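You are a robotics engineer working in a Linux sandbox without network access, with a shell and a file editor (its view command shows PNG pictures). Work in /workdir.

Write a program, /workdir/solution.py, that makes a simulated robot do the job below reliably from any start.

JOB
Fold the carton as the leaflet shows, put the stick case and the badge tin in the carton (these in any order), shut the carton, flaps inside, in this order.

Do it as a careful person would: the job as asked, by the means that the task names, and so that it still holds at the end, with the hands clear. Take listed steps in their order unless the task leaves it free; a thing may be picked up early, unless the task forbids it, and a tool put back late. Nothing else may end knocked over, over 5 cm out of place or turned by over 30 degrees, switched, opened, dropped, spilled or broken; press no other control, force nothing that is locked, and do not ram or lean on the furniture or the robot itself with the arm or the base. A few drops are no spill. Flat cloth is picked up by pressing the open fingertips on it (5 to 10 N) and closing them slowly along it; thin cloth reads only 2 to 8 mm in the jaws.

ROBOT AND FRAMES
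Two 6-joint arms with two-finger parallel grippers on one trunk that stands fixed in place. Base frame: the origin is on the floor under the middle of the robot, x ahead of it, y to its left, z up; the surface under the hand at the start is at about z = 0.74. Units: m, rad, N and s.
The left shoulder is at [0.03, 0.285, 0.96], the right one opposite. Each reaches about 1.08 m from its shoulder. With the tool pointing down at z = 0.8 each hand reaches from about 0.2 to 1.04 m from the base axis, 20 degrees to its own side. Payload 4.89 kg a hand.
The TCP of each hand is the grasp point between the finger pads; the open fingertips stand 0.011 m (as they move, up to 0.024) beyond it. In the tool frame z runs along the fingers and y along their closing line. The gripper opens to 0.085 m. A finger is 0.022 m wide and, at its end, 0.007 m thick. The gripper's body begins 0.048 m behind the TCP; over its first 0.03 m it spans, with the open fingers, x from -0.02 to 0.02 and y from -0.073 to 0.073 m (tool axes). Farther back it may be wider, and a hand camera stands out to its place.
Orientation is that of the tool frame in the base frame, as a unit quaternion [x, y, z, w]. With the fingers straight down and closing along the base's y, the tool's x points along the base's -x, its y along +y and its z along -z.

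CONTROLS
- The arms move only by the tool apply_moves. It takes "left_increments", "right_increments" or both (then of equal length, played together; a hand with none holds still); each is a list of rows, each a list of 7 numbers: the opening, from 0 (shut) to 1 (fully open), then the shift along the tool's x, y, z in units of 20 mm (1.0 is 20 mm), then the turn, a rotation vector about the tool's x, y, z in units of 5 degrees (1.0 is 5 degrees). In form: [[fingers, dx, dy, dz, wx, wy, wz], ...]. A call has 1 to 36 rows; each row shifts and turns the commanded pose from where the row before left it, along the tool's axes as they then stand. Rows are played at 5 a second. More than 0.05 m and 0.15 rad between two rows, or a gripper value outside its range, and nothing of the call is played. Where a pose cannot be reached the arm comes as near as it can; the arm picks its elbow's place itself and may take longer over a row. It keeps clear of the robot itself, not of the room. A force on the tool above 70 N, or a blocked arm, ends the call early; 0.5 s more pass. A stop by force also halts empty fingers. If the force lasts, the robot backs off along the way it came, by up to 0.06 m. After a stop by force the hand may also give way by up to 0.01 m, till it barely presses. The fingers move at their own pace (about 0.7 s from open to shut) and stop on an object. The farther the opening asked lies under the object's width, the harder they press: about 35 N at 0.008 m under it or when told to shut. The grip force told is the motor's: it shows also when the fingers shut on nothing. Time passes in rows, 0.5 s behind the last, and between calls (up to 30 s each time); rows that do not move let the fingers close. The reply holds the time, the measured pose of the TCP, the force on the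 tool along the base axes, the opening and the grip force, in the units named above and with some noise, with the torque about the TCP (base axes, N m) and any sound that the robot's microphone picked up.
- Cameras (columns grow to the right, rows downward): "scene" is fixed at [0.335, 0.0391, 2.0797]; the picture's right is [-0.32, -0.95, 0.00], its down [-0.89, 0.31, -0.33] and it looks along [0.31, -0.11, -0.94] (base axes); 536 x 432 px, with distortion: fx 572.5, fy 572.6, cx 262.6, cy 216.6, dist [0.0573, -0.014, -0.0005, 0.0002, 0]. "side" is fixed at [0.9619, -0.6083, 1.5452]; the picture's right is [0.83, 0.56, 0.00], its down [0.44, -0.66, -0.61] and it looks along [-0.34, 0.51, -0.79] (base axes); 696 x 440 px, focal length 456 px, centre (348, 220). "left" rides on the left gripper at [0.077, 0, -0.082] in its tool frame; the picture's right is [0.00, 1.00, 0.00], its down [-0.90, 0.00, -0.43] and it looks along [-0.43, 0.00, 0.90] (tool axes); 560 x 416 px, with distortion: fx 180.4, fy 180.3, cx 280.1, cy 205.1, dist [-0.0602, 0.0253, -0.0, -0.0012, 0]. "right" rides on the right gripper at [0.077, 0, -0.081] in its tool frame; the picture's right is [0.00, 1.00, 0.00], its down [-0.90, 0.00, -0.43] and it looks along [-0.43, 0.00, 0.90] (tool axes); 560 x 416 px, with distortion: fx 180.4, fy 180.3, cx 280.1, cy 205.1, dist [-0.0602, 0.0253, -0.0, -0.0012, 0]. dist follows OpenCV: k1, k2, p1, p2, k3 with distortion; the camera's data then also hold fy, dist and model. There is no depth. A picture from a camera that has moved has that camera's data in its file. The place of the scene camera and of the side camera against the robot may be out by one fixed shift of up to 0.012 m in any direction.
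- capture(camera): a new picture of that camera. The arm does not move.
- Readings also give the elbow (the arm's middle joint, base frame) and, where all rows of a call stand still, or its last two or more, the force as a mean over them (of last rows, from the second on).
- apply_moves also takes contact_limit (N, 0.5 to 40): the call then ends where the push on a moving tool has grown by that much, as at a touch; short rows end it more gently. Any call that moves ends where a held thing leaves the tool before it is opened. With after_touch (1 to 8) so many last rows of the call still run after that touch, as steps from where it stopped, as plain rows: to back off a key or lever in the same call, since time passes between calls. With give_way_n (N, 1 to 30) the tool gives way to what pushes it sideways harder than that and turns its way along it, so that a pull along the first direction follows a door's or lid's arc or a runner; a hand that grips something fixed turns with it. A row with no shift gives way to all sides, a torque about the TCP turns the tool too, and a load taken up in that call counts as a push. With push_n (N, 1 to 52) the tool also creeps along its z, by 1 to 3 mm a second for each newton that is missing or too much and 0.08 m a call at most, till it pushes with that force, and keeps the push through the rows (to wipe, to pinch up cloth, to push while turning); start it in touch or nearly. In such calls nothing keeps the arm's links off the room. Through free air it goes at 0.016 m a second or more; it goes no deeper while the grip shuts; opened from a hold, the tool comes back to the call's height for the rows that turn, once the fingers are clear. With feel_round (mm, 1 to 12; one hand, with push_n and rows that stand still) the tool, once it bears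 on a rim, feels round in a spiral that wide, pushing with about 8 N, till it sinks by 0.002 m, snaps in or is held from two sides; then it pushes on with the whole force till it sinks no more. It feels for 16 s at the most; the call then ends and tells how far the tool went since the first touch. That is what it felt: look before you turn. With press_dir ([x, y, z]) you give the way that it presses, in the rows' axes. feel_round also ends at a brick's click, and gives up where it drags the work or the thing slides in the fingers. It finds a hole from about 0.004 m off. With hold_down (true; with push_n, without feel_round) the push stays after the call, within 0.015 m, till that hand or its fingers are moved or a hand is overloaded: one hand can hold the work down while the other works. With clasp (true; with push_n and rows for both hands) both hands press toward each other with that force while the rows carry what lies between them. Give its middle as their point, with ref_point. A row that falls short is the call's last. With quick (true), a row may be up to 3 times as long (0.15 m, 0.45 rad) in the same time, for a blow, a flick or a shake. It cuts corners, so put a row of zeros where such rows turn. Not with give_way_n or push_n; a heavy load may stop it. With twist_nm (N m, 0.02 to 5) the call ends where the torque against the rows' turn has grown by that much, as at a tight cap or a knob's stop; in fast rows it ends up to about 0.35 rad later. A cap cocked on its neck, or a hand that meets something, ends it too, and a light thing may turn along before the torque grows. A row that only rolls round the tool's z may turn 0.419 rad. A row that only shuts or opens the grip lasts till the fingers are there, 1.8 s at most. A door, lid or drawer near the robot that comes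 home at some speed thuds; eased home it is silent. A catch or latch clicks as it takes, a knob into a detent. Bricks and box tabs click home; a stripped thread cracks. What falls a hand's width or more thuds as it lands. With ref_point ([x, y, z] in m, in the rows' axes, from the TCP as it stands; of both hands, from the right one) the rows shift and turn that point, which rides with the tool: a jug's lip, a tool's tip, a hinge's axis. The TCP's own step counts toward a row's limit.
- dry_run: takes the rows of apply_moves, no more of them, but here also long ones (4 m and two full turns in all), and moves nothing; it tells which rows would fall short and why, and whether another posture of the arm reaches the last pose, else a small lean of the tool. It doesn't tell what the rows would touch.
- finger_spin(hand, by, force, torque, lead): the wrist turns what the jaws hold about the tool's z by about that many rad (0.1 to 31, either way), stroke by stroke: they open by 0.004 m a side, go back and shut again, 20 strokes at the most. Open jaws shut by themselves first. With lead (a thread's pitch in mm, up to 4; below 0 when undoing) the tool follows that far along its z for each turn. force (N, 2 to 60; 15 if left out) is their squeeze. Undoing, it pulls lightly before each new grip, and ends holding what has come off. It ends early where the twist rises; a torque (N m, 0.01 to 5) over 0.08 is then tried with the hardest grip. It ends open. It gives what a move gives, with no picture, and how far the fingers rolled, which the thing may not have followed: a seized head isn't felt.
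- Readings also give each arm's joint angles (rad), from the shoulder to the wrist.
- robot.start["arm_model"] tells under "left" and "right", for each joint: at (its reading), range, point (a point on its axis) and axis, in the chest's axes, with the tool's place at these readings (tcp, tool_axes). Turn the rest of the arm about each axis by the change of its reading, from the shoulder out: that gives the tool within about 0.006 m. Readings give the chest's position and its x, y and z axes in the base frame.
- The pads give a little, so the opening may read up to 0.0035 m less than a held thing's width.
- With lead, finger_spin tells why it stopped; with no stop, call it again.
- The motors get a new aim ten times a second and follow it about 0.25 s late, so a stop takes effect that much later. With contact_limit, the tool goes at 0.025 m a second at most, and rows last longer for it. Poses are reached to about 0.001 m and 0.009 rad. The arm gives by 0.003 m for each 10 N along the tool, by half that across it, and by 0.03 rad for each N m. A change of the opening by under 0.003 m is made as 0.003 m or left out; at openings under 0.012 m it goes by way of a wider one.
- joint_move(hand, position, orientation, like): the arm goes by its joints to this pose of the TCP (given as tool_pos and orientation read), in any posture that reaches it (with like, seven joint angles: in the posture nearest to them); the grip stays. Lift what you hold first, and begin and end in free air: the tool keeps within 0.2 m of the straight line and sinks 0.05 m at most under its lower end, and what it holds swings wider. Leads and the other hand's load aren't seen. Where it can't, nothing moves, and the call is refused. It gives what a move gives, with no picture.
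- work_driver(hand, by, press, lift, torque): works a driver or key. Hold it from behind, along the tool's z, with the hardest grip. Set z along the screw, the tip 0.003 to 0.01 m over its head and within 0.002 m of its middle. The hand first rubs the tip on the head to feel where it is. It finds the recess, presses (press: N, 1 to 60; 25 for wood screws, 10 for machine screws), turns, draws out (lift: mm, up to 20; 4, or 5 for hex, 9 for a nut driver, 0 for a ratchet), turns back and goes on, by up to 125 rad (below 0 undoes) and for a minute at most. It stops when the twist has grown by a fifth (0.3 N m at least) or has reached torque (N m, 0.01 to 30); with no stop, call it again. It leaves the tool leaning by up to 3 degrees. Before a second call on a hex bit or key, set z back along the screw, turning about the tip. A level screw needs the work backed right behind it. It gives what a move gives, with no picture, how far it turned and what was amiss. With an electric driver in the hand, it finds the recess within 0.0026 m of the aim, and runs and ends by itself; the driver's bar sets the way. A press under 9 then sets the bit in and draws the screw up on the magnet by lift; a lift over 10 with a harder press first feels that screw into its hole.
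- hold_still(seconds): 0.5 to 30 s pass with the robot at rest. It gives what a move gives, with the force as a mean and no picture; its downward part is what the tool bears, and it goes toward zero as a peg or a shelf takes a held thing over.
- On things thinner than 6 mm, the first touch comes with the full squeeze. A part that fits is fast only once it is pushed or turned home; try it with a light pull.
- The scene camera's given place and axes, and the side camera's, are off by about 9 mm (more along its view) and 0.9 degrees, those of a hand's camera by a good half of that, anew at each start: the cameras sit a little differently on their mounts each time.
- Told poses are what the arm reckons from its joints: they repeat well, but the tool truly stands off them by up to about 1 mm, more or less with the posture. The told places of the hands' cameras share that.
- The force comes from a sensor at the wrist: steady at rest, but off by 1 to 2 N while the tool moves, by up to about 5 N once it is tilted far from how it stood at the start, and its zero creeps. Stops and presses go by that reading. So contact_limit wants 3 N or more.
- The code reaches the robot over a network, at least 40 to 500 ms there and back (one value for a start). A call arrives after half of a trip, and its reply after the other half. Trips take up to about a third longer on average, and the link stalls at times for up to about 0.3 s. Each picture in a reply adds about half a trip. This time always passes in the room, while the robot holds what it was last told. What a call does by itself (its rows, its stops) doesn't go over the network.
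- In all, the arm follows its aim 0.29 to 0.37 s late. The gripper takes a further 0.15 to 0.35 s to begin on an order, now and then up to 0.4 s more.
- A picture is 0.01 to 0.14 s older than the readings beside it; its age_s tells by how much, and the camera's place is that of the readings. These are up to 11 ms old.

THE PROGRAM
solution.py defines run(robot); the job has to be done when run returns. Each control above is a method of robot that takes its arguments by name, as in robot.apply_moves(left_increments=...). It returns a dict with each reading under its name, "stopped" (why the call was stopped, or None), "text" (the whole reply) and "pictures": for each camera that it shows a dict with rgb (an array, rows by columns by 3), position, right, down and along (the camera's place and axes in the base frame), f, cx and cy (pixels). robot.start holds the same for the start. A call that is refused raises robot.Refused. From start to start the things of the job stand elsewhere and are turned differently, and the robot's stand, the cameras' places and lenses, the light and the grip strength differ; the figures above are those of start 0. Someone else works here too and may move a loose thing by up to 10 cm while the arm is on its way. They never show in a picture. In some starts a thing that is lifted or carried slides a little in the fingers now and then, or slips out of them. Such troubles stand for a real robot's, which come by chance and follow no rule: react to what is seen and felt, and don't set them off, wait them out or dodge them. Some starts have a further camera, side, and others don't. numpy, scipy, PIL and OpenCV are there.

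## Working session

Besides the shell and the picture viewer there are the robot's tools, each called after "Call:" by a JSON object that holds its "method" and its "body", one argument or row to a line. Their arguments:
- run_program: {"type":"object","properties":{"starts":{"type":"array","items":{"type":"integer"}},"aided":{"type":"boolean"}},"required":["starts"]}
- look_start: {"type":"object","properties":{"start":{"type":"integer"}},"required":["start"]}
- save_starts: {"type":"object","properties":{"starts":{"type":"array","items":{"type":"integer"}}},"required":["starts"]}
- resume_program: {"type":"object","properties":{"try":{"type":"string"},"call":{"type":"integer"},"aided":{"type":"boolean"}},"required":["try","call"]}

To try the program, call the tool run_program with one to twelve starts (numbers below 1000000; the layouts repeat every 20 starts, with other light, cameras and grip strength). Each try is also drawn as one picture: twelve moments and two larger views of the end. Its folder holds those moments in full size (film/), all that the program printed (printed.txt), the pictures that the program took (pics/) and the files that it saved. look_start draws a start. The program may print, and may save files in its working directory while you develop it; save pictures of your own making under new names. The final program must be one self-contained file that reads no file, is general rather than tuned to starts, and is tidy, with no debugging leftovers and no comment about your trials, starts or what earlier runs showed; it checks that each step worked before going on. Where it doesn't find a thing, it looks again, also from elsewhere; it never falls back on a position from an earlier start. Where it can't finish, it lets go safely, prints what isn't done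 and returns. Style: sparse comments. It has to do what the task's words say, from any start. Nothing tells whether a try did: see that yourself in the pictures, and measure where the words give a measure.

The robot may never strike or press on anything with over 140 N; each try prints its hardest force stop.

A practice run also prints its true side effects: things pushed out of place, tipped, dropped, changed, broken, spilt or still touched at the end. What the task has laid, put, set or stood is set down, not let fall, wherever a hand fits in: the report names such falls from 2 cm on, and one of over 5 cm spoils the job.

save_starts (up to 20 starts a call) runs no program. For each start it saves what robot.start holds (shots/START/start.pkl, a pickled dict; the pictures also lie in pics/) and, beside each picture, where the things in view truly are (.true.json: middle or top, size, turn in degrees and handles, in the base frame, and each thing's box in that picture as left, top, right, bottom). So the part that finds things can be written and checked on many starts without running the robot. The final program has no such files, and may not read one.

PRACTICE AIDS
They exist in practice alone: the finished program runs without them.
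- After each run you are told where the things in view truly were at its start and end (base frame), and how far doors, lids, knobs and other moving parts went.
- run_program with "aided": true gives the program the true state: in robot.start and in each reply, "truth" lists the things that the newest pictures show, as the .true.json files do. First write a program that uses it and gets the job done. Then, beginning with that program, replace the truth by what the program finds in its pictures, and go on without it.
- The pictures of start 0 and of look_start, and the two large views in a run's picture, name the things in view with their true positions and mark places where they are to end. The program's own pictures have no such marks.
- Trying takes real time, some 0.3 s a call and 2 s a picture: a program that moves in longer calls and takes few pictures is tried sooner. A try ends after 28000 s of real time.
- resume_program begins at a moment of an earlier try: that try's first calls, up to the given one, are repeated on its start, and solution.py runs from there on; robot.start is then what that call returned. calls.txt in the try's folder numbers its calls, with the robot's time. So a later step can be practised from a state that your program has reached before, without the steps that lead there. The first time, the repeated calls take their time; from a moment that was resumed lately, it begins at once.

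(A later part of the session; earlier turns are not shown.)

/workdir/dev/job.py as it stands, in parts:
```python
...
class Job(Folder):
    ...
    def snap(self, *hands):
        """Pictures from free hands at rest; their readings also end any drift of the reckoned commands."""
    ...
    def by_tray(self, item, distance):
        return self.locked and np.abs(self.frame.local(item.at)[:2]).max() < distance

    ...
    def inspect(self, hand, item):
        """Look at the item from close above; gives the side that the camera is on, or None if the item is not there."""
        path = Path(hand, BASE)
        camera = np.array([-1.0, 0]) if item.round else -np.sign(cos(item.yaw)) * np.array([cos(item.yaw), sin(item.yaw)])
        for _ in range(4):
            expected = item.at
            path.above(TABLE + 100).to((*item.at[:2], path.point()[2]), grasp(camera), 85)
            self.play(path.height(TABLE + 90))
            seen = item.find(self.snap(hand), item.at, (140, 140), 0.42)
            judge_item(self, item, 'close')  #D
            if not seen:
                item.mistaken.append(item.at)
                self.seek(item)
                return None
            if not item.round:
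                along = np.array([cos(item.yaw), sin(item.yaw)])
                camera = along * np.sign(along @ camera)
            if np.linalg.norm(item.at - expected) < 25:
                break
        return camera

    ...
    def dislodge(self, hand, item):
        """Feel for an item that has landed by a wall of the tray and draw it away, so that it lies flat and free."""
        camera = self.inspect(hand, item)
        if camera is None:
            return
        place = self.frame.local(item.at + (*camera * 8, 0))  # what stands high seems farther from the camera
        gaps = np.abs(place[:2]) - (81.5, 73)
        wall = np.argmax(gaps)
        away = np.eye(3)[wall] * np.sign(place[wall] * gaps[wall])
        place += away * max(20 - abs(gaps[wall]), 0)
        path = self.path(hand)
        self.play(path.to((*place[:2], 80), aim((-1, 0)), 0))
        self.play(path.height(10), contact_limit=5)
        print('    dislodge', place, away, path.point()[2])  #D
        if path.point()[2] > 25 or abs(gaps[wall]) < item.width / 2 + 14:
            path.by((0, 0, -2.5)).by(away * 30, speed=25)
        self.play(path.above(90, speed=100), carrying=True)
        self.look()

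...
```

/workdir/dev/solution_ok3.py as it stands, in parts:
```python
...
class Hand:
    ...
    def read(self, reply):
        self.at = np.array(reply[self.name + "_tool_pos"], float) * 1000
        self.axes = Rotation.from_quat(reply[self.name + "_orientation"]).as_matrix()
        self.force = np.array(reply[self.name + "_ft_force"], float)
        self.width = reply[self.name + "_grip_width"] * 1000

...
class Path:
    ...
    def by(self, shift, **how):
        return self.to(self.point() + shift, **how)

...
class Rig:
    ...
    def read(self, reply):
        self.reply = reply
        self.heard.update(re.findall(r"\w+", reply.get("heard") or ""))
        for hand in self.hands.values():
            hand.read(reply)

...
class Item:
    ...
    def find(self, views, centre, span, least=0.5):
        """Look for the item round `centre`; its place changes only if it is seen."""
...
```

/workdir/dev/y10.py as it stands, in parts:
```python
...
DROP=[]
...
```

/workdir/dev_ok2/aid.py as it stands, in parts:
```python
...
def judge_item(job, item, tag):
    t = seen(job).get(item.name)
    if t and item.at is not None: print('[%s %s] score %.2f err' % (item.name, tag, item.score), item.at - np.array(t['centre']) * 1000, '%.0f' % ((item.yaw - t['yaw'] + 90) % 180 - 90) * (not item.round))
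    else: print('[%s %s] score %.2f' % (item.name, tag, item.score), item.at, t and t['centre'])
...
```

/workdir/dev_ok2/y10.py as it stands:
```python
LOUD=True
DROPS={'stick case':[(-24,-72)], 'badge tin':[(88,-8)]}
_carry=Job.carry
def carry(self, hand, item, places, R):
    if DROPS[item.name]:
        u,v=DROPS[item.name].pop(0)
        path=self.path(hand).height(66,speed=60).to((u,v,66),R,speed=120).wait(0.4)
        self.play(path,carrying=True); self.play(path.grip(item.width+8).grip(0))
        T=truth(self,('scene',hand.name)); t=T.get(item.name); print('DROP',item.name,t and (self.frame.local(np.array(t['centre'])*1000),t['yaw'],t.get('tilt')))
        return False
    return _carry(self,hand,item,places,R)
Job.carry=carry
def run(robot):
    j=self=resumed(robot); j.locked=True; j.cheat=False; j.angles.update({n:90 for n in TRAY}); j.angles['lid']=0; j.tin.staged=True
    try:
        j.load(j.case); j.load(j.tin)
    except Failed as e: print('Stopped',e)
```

```bash
cd /workdir; cat dev/vision.py; cat dev/y10.py
```

```text
TABLE = 740.0
CARD = 3.0


class Panel:
    """A panel of the blank: its outline and hinge as they lie flat (mm, carton frame)."""

    def __init__(self, parent, hinge, out, outline):
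        self.parent, self.outline = parent, np.array(outline, float)
        self.hinge, self.out = np.array([*hinge, CARD / 2]), np.array([*out, 0.0])
        self.winding = np.sign(cv2.contourArea(self.outline.astype(np.float32), True))
        pieces = [(a, b, int(np.linalg.norm(b - a) / 3)) for a, b in self.edges()]
        self.rim = np.array([a + (b - a) * (k + 0.5) / n for a, b, n in pieces for k in range(n)])
        self.onward = np.array([unit(b - a) for a, b, n in pieces for _ in range(n)])

    def covers(self, point, margin=0.0):
        return cv2.pointPolygonTest(self.outline.astype(np.float32), tuple(point), True) > -margin

    def edges(self):
        return zip(self.outline, np.roll(self.outline, -1, 0))


def cut_blank():
    def across(parent, hinge, half):
        return Panel(parent, (0, hinge), (0, np.sign(hinge)), half + [(-u, v) for u, v in half[::-1]])

    panels = {
        "base": across(None, 0, [(81.5, -76.5), (81.5, 76.5)]),
        "front": across("base", -76.5, [(81.5, -76.5), (81.5, -124.6)]),
        "top": across("front", -124.6, [(78.7, -124.6), (78.7, -131.4)]),
        "inner": across("top", -131.4, [(78.7, -131.4), (75.7, -177.9), (60, -177.9), (58, -180.7), (29, -180.7), (27, -177.9)]),
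        "back": across("base", 76.5, [(81.5, 76.5), (81.5, 124.6)]),
        "lid": across("back", 124.6, [(77, 124.6), (77, 267.6)]),
        "flap": across("lid", 267.6, [(72.5, 267.6), (59.8, 307.1)]),
    }
    for s in (-1, 1):
        for name, parent, hinge, out, outline in (
            ("side", "base", (81.5, 0), (1, 0), [(81.5, -73.2), (129.8, -73.2), (129.8, 73.1), (81.5, 73.1)]),
            ("front ear", ("side", s), (105, -73.2), (0, -1), [(83.5, -73.2), (83.5, -132.8), (119, -132.8), (128, -113.5), (128, -73.2)]),
            ("back ear", ("side", s), (105, 73.1), (0, 1), [(83.5, 73.1), (83.5, 129.8), (118.5, 129.8), (128, 111), (128, 73.1)]),
            ("wing", "lid", (77, 196), (1, 0), [(77, 131.6), (88, 134.5), (104.5, 153.3), (116.4, 176), (116.4, 245.4), (77, 261.3)]),
        ):
            panels[name, s] = Panel(parent, np.multiply(hinge, (s, 1)), np.multiply(out, (s, 1)), np.multiply(outline, (s, 1)))
    for name, panel in panels.items():
        joined = [other for key, other in panels.items() if key == panel.parent or other.parent == name]
        panel.cuts = [(a, b) for a, b in panel.edges() if not any(other.covers((a + b) / 2, 0.2) for other in joined)]
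    return panels


PANELS = cut_blank()


class Shape:
    """The carton with its creases at given angles; it tells where places of the flat blank are then."""

    def __init__(self, angles):
        self.poses = {None: (np.eye(3), np.zeros(3))}
        for name, panel in PANELS.items():
            R, t = self.poses[panel.parent]
            Q = turn(np.cross(panel.out, UP), angles[name]) if angles.get(name) else np.eye(3)
            self.poses[name] = R @ Q, t + R @ (panel.hinge - Q @ panel.hinge)

    def place(self, name, flat, z):
        R, t = self.poses[name]
        return np.column_stack([flat, np.broadcast_to(z, len(flat))]) @ R.T + t

    def face(self, name, eye):
        """The height, in the flat blank, of the face that is turned to `eye`."""
        R, t = self.poses[name]
        return CARD * ((eye - t) @ R[:, 2] > CARD / 2)

    def rims(self, eye=None, step=0):
        return np.vstack([self.place(name, panel.rim + step * panel.onward, CARD / 2 if eye is None else self.face(name, eye))
                          for name, panel in PANELS.items()])

    def lies_flat(self, name):
        return self.poses[name][0][2, 2] > 0.9999


def sample(image, pixels):
    flat = pixels.reshape(1, -1, 2).astype(np.float32)
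    parts = [cv2.remap(image, flat[:, k:k + 30000], None, cv2.INTER_LINEAR)[0] for k in range(0, flat.shape[1], 30000)]
    return np.concatenate(parts).reshape(pixels.shape[:-1] + image.shape[2:])


def hues(rgb):
    logs = np.log(rgb + 4)
    return logs[..., 1] - logs[..., 0], logs[..., 2] - logs[..., 1]


class Camera:
    """What is learnt about a hand's camera: how it sits on its mount, and the table's colour in it."""

    def __init__(self):
        self.error, self.table = np.zeros(6), None


class View:
    """An undistorted picture whose colours are judged against the table's."""

    def __init__(self, picture, camera):
        self.camera = camera
        self.focal, self.centre = np.array([picture["f"], picture.get("fy", picture["f"])]), np.array([picture["cx"], picture["cy"]])
        self.position = np.array(picture["position"], float) * 1000
        self.axes = np.array([picture["right"], picture["down"], picture["along"]], float)
        K = np.vstack([np.column_stack([np.diag(self.focal), self.centre]), UP])
        rgb = cv2.undistort(np.asarray(picture["rgb"], np.float32), K, np.array(picture.get("dist", [0.0] * 5)))
        self.rgb = rgb = cv2.GaussianBlur(rgb, (0, 0), 0.6)
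        green, blue = hues(rgb)
        if camera.table is None:
            bright = rgb.sum(2) > 0.4 * np.percentile(rgb.sum(2), 85)
            camera.table = np.median(rgb[bright & (green < np.percentile(green[bright], 20) + 0.1)], 0)
        self.green, self.blue = green - hues(camera.table)[0], blue - hues(camera.table)[1]
        self.light = rgb.sum(2) / camera.table.sum()
        self.tint = rgb[..., 1] / camera.table[1] - rgb[..., 0] / camera.table[0]
        self.teal = ((self.green > 0.55) & (self.light > 0.12)).astype(np.float32)
        self.table = ((self.green < 0.2) & (self.light > 0.15)).astype(np.float32)

    def ahead(self, points, error=None):
        error = self.camera.error if error is None else error
        return ((points - self.position) @ self.axes.T - error[:3]) @ Rotation.from_rotvec(np.radians(error[3:])).as_matrix()

    def pixels(self, ahead):
        return ahead[..., :2] / np.maximum(ahead[..., 2:], 1e-3) * self.focal + self.centre

    def project(self, points, error=None):
        return self.pixels(self.ahead(points, error))

    def fill(self, image, ahead, value):
        near = 10.0
        if ahead[:, 2].min() < near:
            kept = []
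            for a, b in zip(ahead, np.roll(ahead, -1, 0)):
                if a[2] >= near:
                    kept.append(a)
                if (a[2] >= near) != (b[2] >= near):
                    kept.append(a + (b - a) * (near - a[2]) / (b[2] - a[2]))
            ahead = np.array(kept)
        if len(ahead):
            cv2.fillPoly(image, [np.round(self.pixels(ahead) * 16).astype(np.int32)], value, shift=4)

    def draw(self, frame, shape):
        """Where the carton's teal faces would show; its cut edges are brown."""
        image = np.zeros(self.teal.shape, np.float32)
        eye = frame.local(self.position)
        origin, *ends = self.ahead(frame.world(np.vstack([np.zeros(3), np.eye(3)])))
        axes = np.array(ends) - origin

        def distance(name):
            return np.inf if shape.lies_flat(name) else np.linalg.norm(shape.place(name, PANELS[name].outline, 0).mean(0) - eye)

        for name in sorted(PANELS, key=distance, reverse=True):
            self.fill(image, origin + shape.place(name, PANELS[name].outline, shape.face(name, eye)) @ axes, 1)
            if not shape.lies_flat(name):
                R, t = shape.poses[name]
                from_panel = ((eye - t) @ R)[:2]
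                for a, b in PANELS[name].cuts:
                    normal = np.array([b[1] - a[1], a[0] - b[0]]) * PANELS[name].winding
                    if normal @ (from_panel - a) > 0:
                        self.fill(image, origin + shape.place(name, [a, b, b, a], [0, 0, CARD, CARD]) @ axes, 0)
        return image

    def outline(self, frame, shape, reach):
        """The places on the carton's rims that stand against the table, and where the picture has them."""
        eye = frame.local(self.position)
        places = shape.rims(eye)
        at = self.project(frame.world(places))
        along = self.project(frame.world(shape.rims(eye, 1))) - at
        along /= np.linalg.norm(along, axis=1, keepdims=True) + 1e-9
        normal = along[:, ::-1] * (1, -1)
        drawn = self.draw(frame, shape)
        normal *= np.sign(sample(drawn, at - 2 * normal) - sample(drawn, at + 2 * normal))[:, None]
        sides = sample(drawn, at[:, None] + np.array([-4, -2, 2, 4, 6])[:, None] * normal[:, None]) > 0.5
        inside = np.all((at > 8) & (at < np.array(drawn.shape[::-1]) - 8), 1)
        seen = sample(self.teal + self.table, at - 3 * normal) + sample(self.teal + self.table, at + 3 * normal) > 1.8
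        seen &= inside & np.all(sides == (1, 1, 0, 0, 0), 1)
        steps = np.arange(-reach - 3, reach + 3.1, 0.5)
        line = at[:, None] + steps[:, None] * normal[:, None]
        tint = sum(sample(self.tint, line + k * along[:, None]) for k in (-1, 0, 1)) / 3
        drop = tint[:, 4:-8] - tint[:, 8:-4]
        sound = (sample(self.teal, line)[:, :-12] > 0.9) & (sample(self.table, line)[:, 12:] > 0.9)
        best = np.argmax(drop * sound * np.exp(-(steps[6:-6] / reach) ** 2), 1).clip(1, drop.shape[1] - 2)
        rows = np.arange(len(at))
        before, peak, after = (drop[rows, best + k] for k in (-1, 0, 1))
        offset = steps[6:-6][best] + 0.25 * np.clip((after - before) / (2 * peak - before - after + 1e-9), -1, 1)
        found = seen & sound[rows, best] & (peak > 0.02)
        return Edges(found, places[found], normal[found], (at + offset[:, None] * normal)[found], seen.sum())


Edges = namedtuple("Edges", "found places normal pixels expected")


def fit(views, frame, angles, loose=(), reaches=(10, 5, 3), calibrate=False):
    """Move the frame and turn the loose creases till the rims lie on the pictures' edges.

    Gives the frame, the angles and the share of the rims that match.
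    """
    cameras = list({id(view.camera): view.camera for view in views}.values()) * calibrate
    given, turned, n = angles, np.zeros(len(loose)), 3 + len(loose)
    for reach in reaches:
        shape = Shape(angles)
        edges = [view.outline(frame, shape, reach) for view in views]
        count = sum(len(edge.places) for edge in edges)
        if count < 25:
            return frame, given, 0.0
        rims = shape.rims()
        swings = np.array([Shape({**angles, name: angles[name] + 1}).rims() - rims for name in loose]).reshape(-1, *rims.shape)

        def misses(x):
            moved, swung = frame.moved(*x[:3]), np.tensordot(x[3:n] - turned, swings, 1)
            errors = dict(zip(cameras, x[n:].reshape(-1, 6)))
            parts = [np.sum((view.project(moved.world(e.places + swung[e.found]), errors.get(view.camera)) - e.pixels) * e.normal, 1)
                     for view, e in zip(views, edges)]
            return np.concatenate(parts + [e * (0.1, 0.1, 0.1, 0.5, 0.5, 0.5) for e in errors.values()] + [x[:3] * 0.02, x[3:n] * 0.15])

        def loss(squares):
            """Far misses of the edges count little; the priors at the end count in full."""
            soft = (np.arange(len(squares)) < count) / (reach / 5) ** 2
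            slope = 1 / (1 + soft * squares)
            return np.array([np.where(soft, -np.log(slope) * (reach / 5) ** 2, squares), slope, -soft * slope ** 2])

        result = least_squares(misses, np.concatenate([np.zeros(3), turned] + [c.error for c in cameras]), loss=loss, ftol=1e-4)
        frame, turned = frame.moved(*result.x[:3]), result.x[3:n]
        angles = {**given, **{name: given[name] + by for name, by in zip(loose, turned)}}
        for camera, error in zip(cameras, result.x[n:].reshape(-1, 6)):
            camera.error = error
    return frame, angles, np.sum(np.abs(result.fun[:count]) < 1.5) / sum(edge.expected for edge in edges)


def search(views, frames, shape, span, turns):
    """The frame, among these and those round them, in which the carton covers the most teal and the least table."""
    grid = np.mgrid[-156:157:13, -208:335:13].reshape(2, -1).T.astype(float)
    card = np.vstack([shape.place(name, grid[[panel.covers(p) for p in grid]].reshape(-1, 2), CARD) for name, panel in PANELS.items()])
    ground = np.column_stack([grid, np.zeros(len(grid))])
    gap = np.linalg.norm(ground[:, None, :2] - card[None, :, :2], axis=2).min(1)
    ring = ground[(gap > 10) & (gap < 30)]
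    places, weights = np.vstack([card, ring]), np.r_[np.ones(len(card)), -np.ones(len(ring))]
    images = [view.teal - view.table for view in views]

    def best(frame, span, step, turns):
        shifts = np.mgrid[-span:span + 1:step, -span:span + 1:step, 0:1].reshape(3, -1).T
        results = []
        for yaw in turns:
            points = frame.moved(0, 0, yaw).world(places) + shifts[:, None]
            score = sum(sample(image, view.project(points)) for view, image in zip(views, images)) @ weights
            results.append((score.max(), frame.moved(*shifts[score.argmax(), :2], yaw)))
        return max(results, key=lambda result: result[0])

    rough = [best(frame, span, 20, range(-turns, turns + 1, 10))[1] for frame in frames]
    return max((best(frame, 20, 4, range(-8, 9, 2)) for frame in rough), key=lambda result: result[0])[1]


def likeliest(views, frame, angles, guesses):
    """The guess at some creases' angles that fits the pictures best; the nearest, unless they tell otherwise."""
    shapes = [Shape({**angles, **guess}) for guess in guesses]
    costs = np.array([0.5 * sum(abs(a - angles.get(name, 0)) for name, a in guess.items()) for guess in guesses])
    for view in views:
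        against = (0.7 - np.clip(view.green / 0.9, 0, 1)) * (view.light > 0.12)
        costs += [np.sum(view.draw(frame, shape) * against) for shape in shapes]
    return guesses[np.argmin(costs)]


def table_edge(views):
    """How far ahead of the robot the table begins."""
    x, y = np.arange(250.0, 800, 2), np.arange(-400.0, 401, 10)
    ground = np.stack([*np.meshgrid(x, y), np.full((len(y), len(x)), TABLE)], -1)
    starts = []
    for view in views:
        pixels = view.project(ground)
        top = sample((view.table + view.teal) * (view.light > 0.35), pixels) > 0.5
        shown = sample(np.ones_like(view.light), pixels) > 0.99
        run = cv2.erode(top.astype(np.uint8), np.ones((1, 15), np.uint8), anchor=(0, 0))
        starts += [x[k] for row, k in enumerate(run.argmax(1)) if run[row, k] and k > 3 and shown[row, k - 3]]
    return np.median(starts) if len(starts) > 10 else None


class Item:
    def __init__(self, name, length, width, berth):
        self.name, self.length, self.width, self.berth = name, length, width, berth
        self.round = length == width
        self.radius = width / 2 if self.round else np.hypot(length, width) / 2
        self.at, self.yaw, self.mistaken, self.staged = None, 0.0, [], False

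    def colour(self, view):
        """How much each pixel looks like the pink tin or the orange case."""
        card = cv2.morphologyEx(view.teal.astype(np.uint8), cv2.MORPH_CLOSE, np.ones((5, 5), np.uint8))
        cv2.drawContours(card, cv2.findContours(card, cv2.RETR_EXTERNAL, cv2.CHAIN_APPROX_SIMPLE)[0], -1, 1, -1)
        on_card = card * (view.green < 0.55) * (view.light > 0.08)
        if self.round:
            return np.clip(view.blue / 0.2 - 0.5, 0, 1) * np.maximum((view.green < 0.45) * (view.light > 0.5), on_card)
        lit = view.table * (view.light > 0.35)
        around = cv2.blur(view.light * lit, (81, 81)) / (cv2.blur(lit, (81, 81)) + 1e-3)
        glare = np.clip(view.light / (around + 0.05) - 1, 0, 0.3) * (view.blue < 0.05)
        return np.maximum(np.clip(-view.blue / 0.25 + glare / 0.2 - 0.4, 0, 1) * (view.green < 0.3) * (view.light > 0.2), on_card)

    def match(self, view, centre, span, step, yaws):
        """The best score, place and turn of the item's outline within `span` of `centre`."""
        size = step * np.ceil((self.radius + 16) / step)
        a, b = np.mgrid[-size:size + 0.1:step, -size:size + 0.1:step]
        x, y = np.mgrid[-span[0] - size:span[0] + size + 0.1:step, -span[1] - size:span[1] + size + 0.1:step]
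        places = centre + np.stack([x, y, 0 * x], -1)
        pixels = view.project(places)
        colour = sample(self.colour(view).astype(np.float32), pixels)
        for place in self.mistaken:
            colour[np.linalg.norm(places - place, axis=2) < self.radius] = 0
        bare = sample(view.table + view.teal, pixels) * (1 - colour)
        results = []
        for yaw in [0] if self.round else yaws:
            along, across = np.abs(a * cos(yaw) + b * sin(yaw)), np.abs(b * cos(yaw) - a * sin(yaw))
            outside = np.hypot(a, b) - self.radius if self.round else np.maximum(along - self.length / 2, across - self.width / 2)
            body = np.clip(0.5 - outside / 6, 0, 1)
            ring = np.clip(0.5 + outside / 6, 0, 1) * (outside < 14)
            score = sum(cv2.matchTemplate(image, (mask / mask.sum()).astype(np.float32), cv2.TM_CCORR) for image, mask in ((colour, body), (bare, ring))) - 1
            k = np.unravel_index(score.argmax(), score.shape)
            results.append((score[k], places[k] + (size, size, 0), yaw))
        return max(results, key=lambda result: result[0])

    def find(self, views, centre, span, least=0.5):
        """Look for the item round `centre`; its place changes only if it is seen."""
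        results = []
        for view in views:
            _, at, yaw = self.match(view, np.array([*centre[:2], TABLE + 12]), span, 4, range(0, 180, 10))
            results.append(self.match(view, at, (8, 8), 1, yaw + np.arange(-8, 8.1, 1)))
        self.score, at, yaw = max(results, key=lambda result: result[0])
        if self.score > least:
            self.at, self.yaw = at, yaw
        return self.score > least
LOUD=False
TESTS=[('case',(80,-10)),('case',(88,-10)),('case',(66,-10)),('case',(-24,-50)),('tin',(80,-8)),('tin',(90,-8)),('tin',(64,-8)),('tin',(38,-62)),('tin',(38,-82)),('tin',(5,-8))]
DROP=[]
_carry=Job.carry
def state(self,item,cams):
    T=truth(self,cams); t=T.get(item.name)
    return t and (self.frame.local(np.array(t['centre'])*1000).round(),t['yaw'],t.get('tilt')), 'carton' in T and self.frame.local(true_frame(T).origin).round()
def carry(self, hand, item, places, R):
    if DROP:
        u,v=DROP.pop(0)
        path=self.path(hand).height(66,speed=60).to((u,v,66),R,speed=120).wait(0.4)
        self.play(path,carrying=True); self.play(path.grip(item.width+8).grip(item.width))
        builtins.print('DROP',item.name,(u,v),state(self,item,('scene',hand.name))); print('DROP',item.name,(u,v))
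        hand.width=0
        return False
    return _carry(self,hand,item,places,R)
Job.carry=carry
def run(robot):
    j=self=resumed(robot); j.locked=True; j.cheat=False; j.angles.update({n:90 for n in TRAY}); j.angles.update({'lid':0,'back':39,('back ear',1):85}); j.tin.staged=True
    j.edge=j.frame.origin[0]-158
    for n,e in {'left': [4.83, -6.44, 2.52, -0.63, -0.05, -0.45], 'right': [0.62, -1.14, -2.49, -0.32, -0.26, -0.21]}.items(): j.cameras[n].error=np.array(e)
    for name,at in TESTS:
        item=getattr(j,name); DROP.append(at); t0=j.rig.reply['clock']
        try: j.load(item); r='ok'
        except (Failed,Blocked) as e: r='FAILED %s'%e; j.let_go()
        builtins.print('  ->',r,'%.0f s'%(j.rig.reply['clock']-t0),state(j,item,('scene','left','right')))
```

```bash
cd /workdir; python3 - <<'E'
import re
p='dev/job.py'; s=open(p).read()
s=s.replace("""            seen = item.find(self.snap(hand), item.at, (140, 140), 0.42)
            judge_item(self, item, 'close')  #D""","""            seen = item.find(self.snap(hand), item.at, (140, 140), 0.3 if self.by_tray(item, 140) else 0.42)
            judge_item(self, item, 'close')  #D""")
s=s.replace("path.by((0, 0, -2.5)).by(away * 30, speed=25)","path.by((0, 0, -2.5)).by(away * 40, speed=25)")
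open(p,'w').write(s)
p='dev/y10.py'; s=open(p).read()
s=re.sub(r"TESTS=.*","TESTS=[('case',(88,-10)),('case',(80,-10)),('case',(66,-10)),('tin',(80,-8)),('tin',(90,-8)),('tin',(64,-8)),('tin',(38,-62)),('tin',(38,-82)),('tin',(5,-8))]",s,1)
s=s.replace("item=getattr(j,name); DROP.append(at)","item=getattr(j,name); DROP[:]=[at]")
open(p,'w').write(s)
E
./mk y10.py; cat dev/aid.py | head -80; ls runs | tail -5
```

```text
np.set_printoptions(precision=1, suppress=True, linewidth=200)
PIV = {'carton left side': (-81.5, 0), 'carton right side': (81.5, 0), 'carton front wall': (0, -76.5), 'carton back wall': (0, 76.5)}
LIDPIV = {'carton lid': (0, 124.6), 'carton lid flap': (0, 267.6), 'carton left lid wing': (-77, 196.3), 'carton right lid wing': (77, 196.3)}
SHORT = {'left side': 'sl', 'right side': 'sr', 'left front ear': 'efl', 'right front ear': 'efr', 'left back ear': 'ebl', 'right back ear': 'ebr', 'front wall': 'fw', 'wall top': 'top', 'inner wall': 'in', 'back wall': 'bw', 'lid': 'lid', 'lid flap': 'flap', 'left lid wing': 'wl', 'right lid wing': 'wr'}
def truth(job, cams=('scene',)):
    T = {}
    for c in cams:
        for t in job.rig.robot.capture(camera=c).get('truth') or []: T[t['name']] = t
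    return T
def true_frame(T):
    a = [(0, 0)]; b = [T['carton']['centre'][:2]]
    flat = all(abs(T.get(n, {}).get('now', 0)) < 2 for n in ('carton back wall', 'carton lid')) and all(T[n]['centre'][2] < 0.745 for n in ('carton lid',) if n in T)
    for n, q in {**PIV, **(LIDPIV if flat else {})}.items():
        if n in T: a.append(q); b.append(T[n]['pivot'][:2])
    a = np.array(a, float); b = np.array(b) * 1000; y0 = T['carton']['yaw']
    def f(x): return np.r_[(a @ turn(UP, x[2])[:2, :2].T + x[:2] - b).ravel(), (x[2] - y0)]
    x = least_squares(f, [*b[0], y0]).x
    if abs(y0) > 90: return Frame((x[0], x[1], 740), (x[2] % 360) - 180, -1)
    return Frame((x[0], x[1], 740), x[2], 1)
def peek(job, tag='', cams=('scene', 'side'), set=True):
    T = truth(job, cams)
    last = job.__dict__.setdefault('last', {})
    new = {n: T[n]['now'] for n in ['carton ' + k for k in SHORT] if n in T and abs(T[n]['now'] - last.get(n, 0)) > 1.2}
    last.update(new)
    ang = ' '.join('%s=%.0f' % (SHORT[n[7:]], a) for n, a in new.items())
    if 'carton' in T:
        f = true_frame(T); job.true = f
        if set: job.frame = f
        print('[%s] t=%.0f' % (tag, job.rig.reply['clock']), ang, '| at', f.origin[:2], round(f.yaw, 1), 'tilt', T['carton']['tilt'])
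    else: print('[%s] no carton' % tag, ang)
    return T
FEEL=False
def feel(job, hand, tag=''):
    if not FEEL: return
    o = [h for h in job.rig.hands.values() if h is not hand][0]
    print('   ', tag, hand.name[0], 'F', hand.force @ job.frame.axes, 'err', (hand.at - hand.p) @ job.frame.axes, 'w %.1f' % hand.width, 'other %.0f' % o.force[2])
def capsules(gap):
    t = tip_reach(gap); h = gap / 2; f = gap / 85
    knee = (57 + 11 * f, -62 - 26 * f); C = []
    for s in (-1, 1):
        for x in (-6, 6):
            C += [((x, s * (h + 5), t - 5), (x, s * (h + 5), t - 40), 6), ((x, s * (h + 24), t - 52), (x, s * knee[0], knee[1]), 8), ((x, s * knee[0], knee[1]), (x, s * 30, -85), 8), ((x, s * (h + 6), t - 46), (x, s * (h + 24), t - 52), 8)]
        for x in (-13, 13): C += [((x, s * (h + 6), t - 46), (x, s * 13, -72), 7)]
    C += [((0, -15, -72), (0, 15, -72), 26), ((0, 0, -110), (0, 0, -270), 41), ((-44, 0, -95), (-44, 0, -110), 23), ((85, 0, -98), (85, 0, -98), 22), ((35, 0, -122), (75, 0, -103), 10)]
    return C
def cloud(gap):
    P = []
    for a, b, r in capsules(gap):
        a, b = np.array(a, float), np.array(b, float); n = int(np.linalg.norm(b - a) / max(r * 0.7, 5)) + 2
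        P += [(*(a + (b - a) * k), r) for k in np.linspace(0, 1, n)]
    return np.array(P)
import functools
cloud = functools.lru_cache(None)(cloud)
def body(p, R, gap):
    c = cloud(round(gap / 5) * 5); return c[:, :3] @ R.T + p, c[:, 3]
def clearance(a, b):
    (A, ra), (B, rb) = body(*a), body(*b)
    return (np.linalg.norm(A[:, None] - B[None], axis=2) - ra[:, None] - rb[None]).min()
_play = Rig.send
def checked(self, paths, carrying, o):
    n = max(len(p.rows) for p in paths); rows = {h: [(h.p, h.R, h.gap)] for h in self.hands.values()}
    for p in paths:
        if p.rows: rows[p.hand] = p.rows
    a, b = rows.values()
    d = [clearance(a[min(k, len(a) - 1)], b[min(k, len(b) - 1)]) for k in range(0, n)]
    if min(d) < 6:
        print('    CLEAR %.0f at row %d/%d' % (min(d), np.argmin(d), n))
        if min(d) < -4: raise Failed('hands would collide')
    return _play(self, paths, carrying, o)
Rig.send = checked
_read = Rig.read
def heard(self, reply):
    _read(self, reply)
    extra = {k: v for k, v in reply.items() if not re.match('left|right|chest|stop|text|clock|pictures|arm_model|truth', k)}
    if extra: print('    HEARD', extra)
Rig.read = heard
import pickle
def delta(f, t): return np.r_[t.local(f.origin)[:2], (f.yaw - t.yaw) * t.mirror]
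066_start101
066_start111
066_start118
067_start39
068_start39<stdin>:9: DeprecationWarning: 'count' is passed as positional argument
```

Call:
{"method": "resume_program", "body": {
  "try": "065_start39",
  "call": 283,
  "aided": true
}}

```text
start 39: the program ran to its end; ended at 1169 s after 351 calls; force stops 0; side effects: none; picture: runs/069_start39/film.png
truly, at the start (base frame, m): carton middle [0.676, -0.133, 0.741], turned 31.0 degrees; stick case middle [0.592, -0.422, 0.748], turned -115.0 degrees; carton inside top [0.675, -0.131, 0.743], turned 31.0 degrees; badge tin middle [0.751, 0.154, 0.748], turned -24.0 degrees; carton left front ear middle [0.637, -0.275, 0.741], turned to -0.0 degrees (shut 90.0, open 0.0); carton right lid wing middle [0.656, 0.087, 0.741], turned to 0.0 degrees (shut 90.0, open 0.0); carton lid flap middle [0.529, 0.114, 0.741], turned to 0.0 degrees (shut 90.0, open 0.0); carton inner wall middle [0.755, -0.266, 0.741], turned to 0.0 degrees (shut 90.0, open 0.0); carton lid middle [0.575, 0.036, 0.741], turned to 0.0 degrees (shut 90.0, open 0.0); carton left side middle [0.585, -0.187, 0.741], turned to -0.0 degrees (shut 90.0, open 0.0); carton wall top middle [0.741, -0.243, 0.741], turned to -0.0 degrees (shut 90.0, open 0.0); carton front wall middle [0.727, -0.219, 0.741], turned to -0.0 degrees (shut 90.0, open 0.0); carton right back ear middle [0.715, 0.007, 0.741], turned to 0.0 degrees (shut 90.0, open 0.0); carton left lid wing middle [0.492, -0.01, 0.741], turned to 0.0 degrees (shut 90.0, open 0.0); carton back wall middle [0.624, -0.046, 0.741], turned to -0.0 degrees (shut 90.0, open 0.0); carton left back ear middle [0.534, -0.101, 0.741], turned to 0.0 degrees (shut 90.0, open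 0.0)
truly, at the end (base frame, m): carton middle [0.613, -0.115, 0.741], turned 0.0 degrees; stick case middle [0.788, -0.144, 0.76], turned -84.0 degrees; carton inside top [0.613, -0.113, 0.743], turned 0.0 degrees; badge tin middle [0.821, -0.13, 0.748], turned 8.0 degrees; carton lid flap middle [0.615, 0.111, 0.88], turned to 53.2 degrees (shut 90.0, open 0.0); carton right lid wing middle [0.69, 0.046, 0.832], turned to 95.3 degrees (shut 90.0, open 0.0); carton lid middle [0.614, 0.056, 0.816], turned to -1.0 degrees (shut 90.0, open 0.0); carton left lid wing middle [0.538, 0.047, 0.832], turned to 91.1 degrees (shut 90.0, open 0.0); carton wall top middle [0.612, -0.188, 0.79], turned to 89.6 degrees (shut 90.0, open 0.0); carton inner wall middle [0.612, -0.184, 0.766], turned to 89.5 degrees (shut 90.0, open 0.0); carton front wall middle [0.612, -0.191, 0.766], turned to 89.4 degrees (shut 90.0, open 0.0); carton right side middle [0.695, -0.115, 0.766], turned to 89.3 degrees (shut 90.0, open 0.0); carton left front ear middle [0.56, -0.187, 0.766], turned to 89.6 degrees (shut 90.0, open 0.0); carton right back ear middle [0.668, -0.039, 0.766], turned to 85.1 degrees (shut 90.0, open 0.0); carton left side middle [0.531, -0.114, 0.766], turned to 89.3 degrees (shut 90.0, open 0.0); carton left back ear middle [0.559, -0.039, 0.766], turned to 85.1 degrees (shut 90.0, open 0.0)
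truly, parts that move: carton left front ear turns from 90 (shut) to 0 (open) degrees: -0 at the start, -0 to 89.6 on the way, 89.6 at the end; carton right lid wing turns from 90 (shut) to 0 (open) degrees: 0 at the start, 0 to 95.3 on the way, 95.3 at the end; carton lid flap turns from 90 (shut) to 0 (open) degrees: 0 at the start, 0 to 53.2 on the way, 53.2 at the end; carton inner wall turns from 90 (shut) to 0 (open) degrees: 0 at the start, 0 to 89.5 on the way, 89.5 at the end; carton lid turns from 90 (shut) to 0 (open) degrees: 0 at the start, -1 to 0 on the way, -1 at the end; carton left side turns from 90 (shut) to 0 (open) degrees: -0 at the start, -0 to 89.3 on the way, 89.3 at the end; carton wall top turns from 90 (shut) to 0 (open) degrees: -0 at the start, -0 to 89.6 on the way, 89.6 at the end; carton front wall turns from 90 (shut) to 0 (open) degrees: -0 at the start, -0 to 89.4 on the way, 89.4 at the end
DROP stick case (88, -10) ((array([104., -17.,  20.]), -76.0, 90), array([-0.,  0.,  0.]))
    carry failed 54.0
  -> FAILED the stick case cannot be carried 141 s ((array([161., -24.,  20.]), -84.0, 90), array([-2., -2.,  0.]))
  -> FAILED the stick case cannot be carried 99 s ((array([158., -25.,  20.]), -92.0, 90), array([-2., -2.,  0.]))
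  -> FAILED the stick case cannot be carried 133 s ((array([173., -31.,  20.]), -84.0, 90), array([-2., -2.,  0.]))
  -> FAILED the badge tin is not to be seen 28 s ((array([206., -17.,   8.]), 8.0, 0), array([-2., -2.,  0.]))
  -> FAILED the badge tin is not to be seen 28 s ((array([206., -17.,   8.]), 8.0, 0), array([-2., -2.,  0.]))
  -> FAILED the badge tin is not to be seen 28 s ((array([206., -17.,   8.]), 8.0, 0), array([-2., -2.,  0.]))
  -> FAILED the badge tin is not to be seen 28 s ((array([206., -17.,   8.]), 8.0, 0), array([-2., -2.,  0.]))
  -> FAILED the badge tin is not to be seen 27 s ((array([206., -17.,   8.]), 8.0, 0), array([-2., -2.,  0.]))
  -> FAILED the badge tin is not to be seen 28 s ((array([206., -17.,   8.]), 8.0, 0), array([-2., -2.,  0.]))
```

```bash
cd /workdir; ls runs/069_start39; cut -c1-200 runs/069_start39/log.txt | head -90; sed -n 80,140p dev/aid.py
```

```text
calls.txt
film
film.png
log.pkl
log.txt
pics
printed.txt
solution.py
    HEARD {'taken': ''}
[resumed] t=631 sl=89 sr=89 efl=90 ebl=85 ebr=85 fw=89 top=90 in=90 flap=53 wl=91 wr=95 | at [ 612.6 -114.6] -0.3 tilt 0
    drift right [-1.6 -0.1  0.8] 0.6
[stick case close] score 0.81 err [2. 2. 4.] 1
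    grip w 40.3 32 N
DROP stick case (88, -10)
    carry failed 54.0
[look q 0.90] t=660 #8 err [2.3 2.1 0.1] at [ 613. -115.] -0.3  
[stick case close] score 0.51 err [ 4.3  2.4 -8. ] 9
    dislodge [109.6 -24.   12. ] [1. 0. 0.] 40.38591978728143
[look q 0.89] t=678 #11 err [2.  2.3 0.1] at [ 613. -115.] -0.3  
    drift right [-0.8  1.1  0.3] 0.2
[stick case close] score 0.47 err [  6.3 -25.6  -8. ] 10
    drift right [ 1.  -0.2 -0.7] 0.4
[stick case close] score 0.46 err [  7.3 -23.6  -8. ] -11
[stick case close] score 0.52 err [  2.3 -26.6  -8. ] -8
    drift right [-0.6 -0.6 -1. ] 0.5
[stick case close] score 0.48 err [  2.3 -26.6  -8. ] -11
    dislodge [126.7 -41.7  12. ] [1. 0. 0.] 40.48563281535344
[look q 0.89] t=727 #17 err [2.2 2.  0.1] at [ 613. -115.] -0.3  
[stick case close] score 0.48 err [  6.3 -26.6  -8. ] -12
    grip w 16.8 32 N
[stick case close] score 0.50 err [  1.3 -26.6  -8. ] 10
    drift right [-1.1 -0.3 -0.7] 0.5
[stick case close] score 0.49 err [  3.3 -27.6  -8. ] 11
[stick case close] score 0.48 err [  4.3 -25.6  -8. ] 11
[stick case close] score 0.48 err [  6.3 -26.6  -8. ] -8
    grip w 17.3 32 N
[stick case close] score 0.50 err [  2.3 -25.6  -8. ] 8
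[stick case close] score 0.49 err [  3.3 -27.6  -8. ] 11
[stick case close] score 0.48 err [  4.3 -26.6  -8. ] -11
    grip w 16.8 32 N
[stick case close] score 0.45 err [-0.7  0.4 -8. ] -12
[stick case close] score 0.48 err [ 8.3 27.4 -8. ] -11
[stick case close] score 0.45 err [ 4.3 21.4 -8. ] 11
    drift right [-0.5 -1.4 -0.5] 0.4
[stick case close] score 0.45 err [ 3.3  1.4 -8. ] -13
    drift right [-0.2 -1.2 -0.8] 0.7
[stick case close] score 0.47 err [ 5.3 28.4 -8. ] -11
[stick case close] score 0.44 err [ 3.3 22.4 -8. ] 11
    drift right [-0.6 -0.9 -1. ] 0.2
[stick case close] score 0.46 err [ 2.3  1.4 -8. ] -13
[stick case close] score 0.46 err [ 3.3  0.4 -8. ] 10
[stick case close] score 0.46 err [ 0.3  0.4 -8. ] 11
[stick case close] score 0.47 err [  6.3 -28.6  -8. ] -10
[stick case close] score 0.49 err [-1.7 -3.6 -8. ] -10
[stick case close] score 0.48 err [-0.7 -0.6 -8. ] 5
[stick case close] score 0.47 err [  6.3 -27.6  -8. ] -12
[stick case close] score 0.50 err [  3.3 -26.6  -8. ] -9
    dislodge [136.2 -49.4  12. ] [1. 0. 0.] 40.485680645522635
    drift right [-0.3  1.1 -0.7] 0.3
[look q 0.89] t=970 #47 err [2.3 2.1 0.1] at [ 613. -115.] -0.3  
    drift right [-0.2 -0.2  1.5] 0.1
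[stick case close] score 0.49 err [  6.3 -26.6  -8. ] -11
    grip w 17.3 31 N
[stick case close] score 0.51 err [  2.3 -26.6  -8. ] 9
[badge tin close] score 0.38 err [-22.   4.   4.] 
    drift left [ 1.2 -0.7  0.2] 0.5
    drift right [1.9 1.3 0.4] 0.5
    drift right [ 0.   0.  -1.5] 0.4
[badge tin close] score 0.34 err [-22.   4.   4.] 
    drift right [ 0.9  0.3 -1. ] 0.4
[badge tin close] score 0.35 err [-22.   4.   4.] 
    drift right [-0.5 -0.9 -1.2] 0.4
    drift right [ 0.7  0.8 -0.7] 0.3
    drift left [ 0.  -0.7 -1. ] 0.5
    drift right [-0.5  1.  -0.5] 0.4
[badge tin close] score 0.35 err [-22.   4.   4.] 
    drift right [ 0.9 -0.6  1. ] 0.4
    drift right [-1.  -1.2  0.2] 0.4
    drift left [-1.8  0.3  0.7] 0.2
[badge tin close] score 0.33 err [-22.   4.   4.] 
    drift left [ 0.9  0.7 -0.4] 0.4
    drift right [-1.  -1.  -1.3] 0.4
[badge tin close] score 0.33 err [-22.   4.   4.] 
    drift right [ 0.2  0.7 -1.2] 0.2
def delta(f, t): return np.r_[t.local(f.origin)[:2], (f.yaw - t.yaw) * t.mirror]
def seen(job):
    return job.rig.robot.seen
QUIET=False
def judge(job, tag):
    if QUIET: return
    T = seen(job)
    if 'carton' not in T: print('[%s] t=%.0f' % (tag, job.rig.reply['clock'])); return
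    t = true_frame(T); last = job.__dict__.setdefault('last', {})
    new = {n: T[n]['now'] for n in ['carton ' + k for k in SHORT] if n in T and abs(T[n]['now'] - last.get(n, 0)) > 1.5}
    last.update(new)
    line = ('[%s] t=%.0f #%d err' % (tag, job.rig.reply['clock'], job.rig.robot.count), delta(job.frame, t), 'at', t.origin[:2].round(), round(t.yaw, 1))
    print(*line, ' '.join('%s=%.0f' % (SHORT[n[7:]], a) for n, a in new.items()), 'MIRROR' * int(t.mirror != job.frame.mirror))
    if getattr(job, 'cheat', False): job.frame = t
def judge_item(job, item, tag):
    t = seen(job).get(item.name)
    if t and item.at is not None: print('[%s %s] score %.2f err' % (item.name, tag, item.score), item.at - np.array(t['centre']) * 1000, '%.0f' % ((item.yaw - t['yaw'] + 90) % 180 - 90) * (not item.round))
    else: print('[%s %s] score %.2f' % (item.name, tag, item.score), item.at, t and t['centre'])
class Spy:
    """Keeps the truth of the latest pictures and saves each picture with it."""
    def __init__(self, robot):
        self.robot, self.seen, self.count, self.log, self.stale = robot, {}, 0, [], False
    def __getattr__(self, name):
        if name in ('apply_moves', 'hold_still'): self.stale = True
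        return getattr(self.robot, name)
    def capture(self, camera):
        r = self.robot.capture(camera=camera)
        if self.stale: self.seen, self.stale = {}, False
        self.seen.update({t['name']: t for t in r.get('truth') or []})
        self.count += 1
        self.log.append(dict(camera=camera, picture={k: v for k, v in r['pictures'][camera].items() if k != 'rgb'}, truth=self.seen))
        pickle.dump(self.log, open('log.pkl', 'wb'))
        return r
def resumed(robot, **angles):
    robot.start.setdefault('pictures', {})
    spy = Spy(robot)
    robot.start['pictures'] = {c: robot.capture(camera=c)['pictures'][c] for c in ('left', 'right')}
    if 'left_tool_pos' not in robot.start: robot.start.update({k: v for k, v in robot.hold_still(seconds=0.5).items() if k != 'pictures'})
    j = Job(spy); T = peek(j, 'resumed', ('scene', 'left', 'right')); j.choose_hands(); j.cheat = True; j.edge = j.frame.origin[0] - 165
    for h in j.rig.hands.values():
        if h.force[2] > 8: h.p = h.p - h.force / (2.8, 2.8, 2.3)
    for it in j.items:
        if it.name in T: it.at, it.yaw = np.array(T[it.name]['centre']) * 1000, T[it.name]['yaw']
    for n, key in {'front wall': 'front', 'wall top': 'top', 'inner wall': 'inner', 'back wall': 'back', 'lid': 'lid', 'lid flap': 'flap'}.items():
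        j.angles[key] = round(T.get('carton ' + n, {}).get('now', 0))
    for s, w in ((-1, 'left'), (1, 'right')):
        for n, key in {'side': 'side', 'front ear': 'front ear', 'back ear': 'back ear', 'lid wing': 'wing'}.items():
            j.angles[key, s * j.frame.mirror] = round(T.get('carton %s %s' % (w, n), {}).get('now', 0))
    return j
def feel_and_peek():
    global feel, FEEL
    FEEL = True; plain = feel
    def feel(job, hand, tag=''):
        plain(job, hand, tag); peek(job, '', ('scene', 'side', hand.name) if job.__dict__.get('has_side', True) else ('scene', hand.name), False)
def trace(j, names=('back wall','lid','lid flap')):
    F,L=j.front_hand,j.lid_hand
    _p=j.play
    def play(*a,**k):
        r=_p(*a,**k); T={t['name']:t for t in j.rig.robot.robot.capture(camera='scene').get('truth') or []}; t=true_frame(T) if 'carton' in T else None
        j.rig.robot.log.append(dict(camera='scene'))
        print(' ', sys._getframe(1).f_code.co_name, 'F',F.force@j.frame.axes,'L',L.force@j.frame.axes, t and j.frame.local(t.origin)[:2], T.get('carton',{}).get('tilt') or '',[T.get('carton '+n,{}).get('now') for n in names]); return r
```

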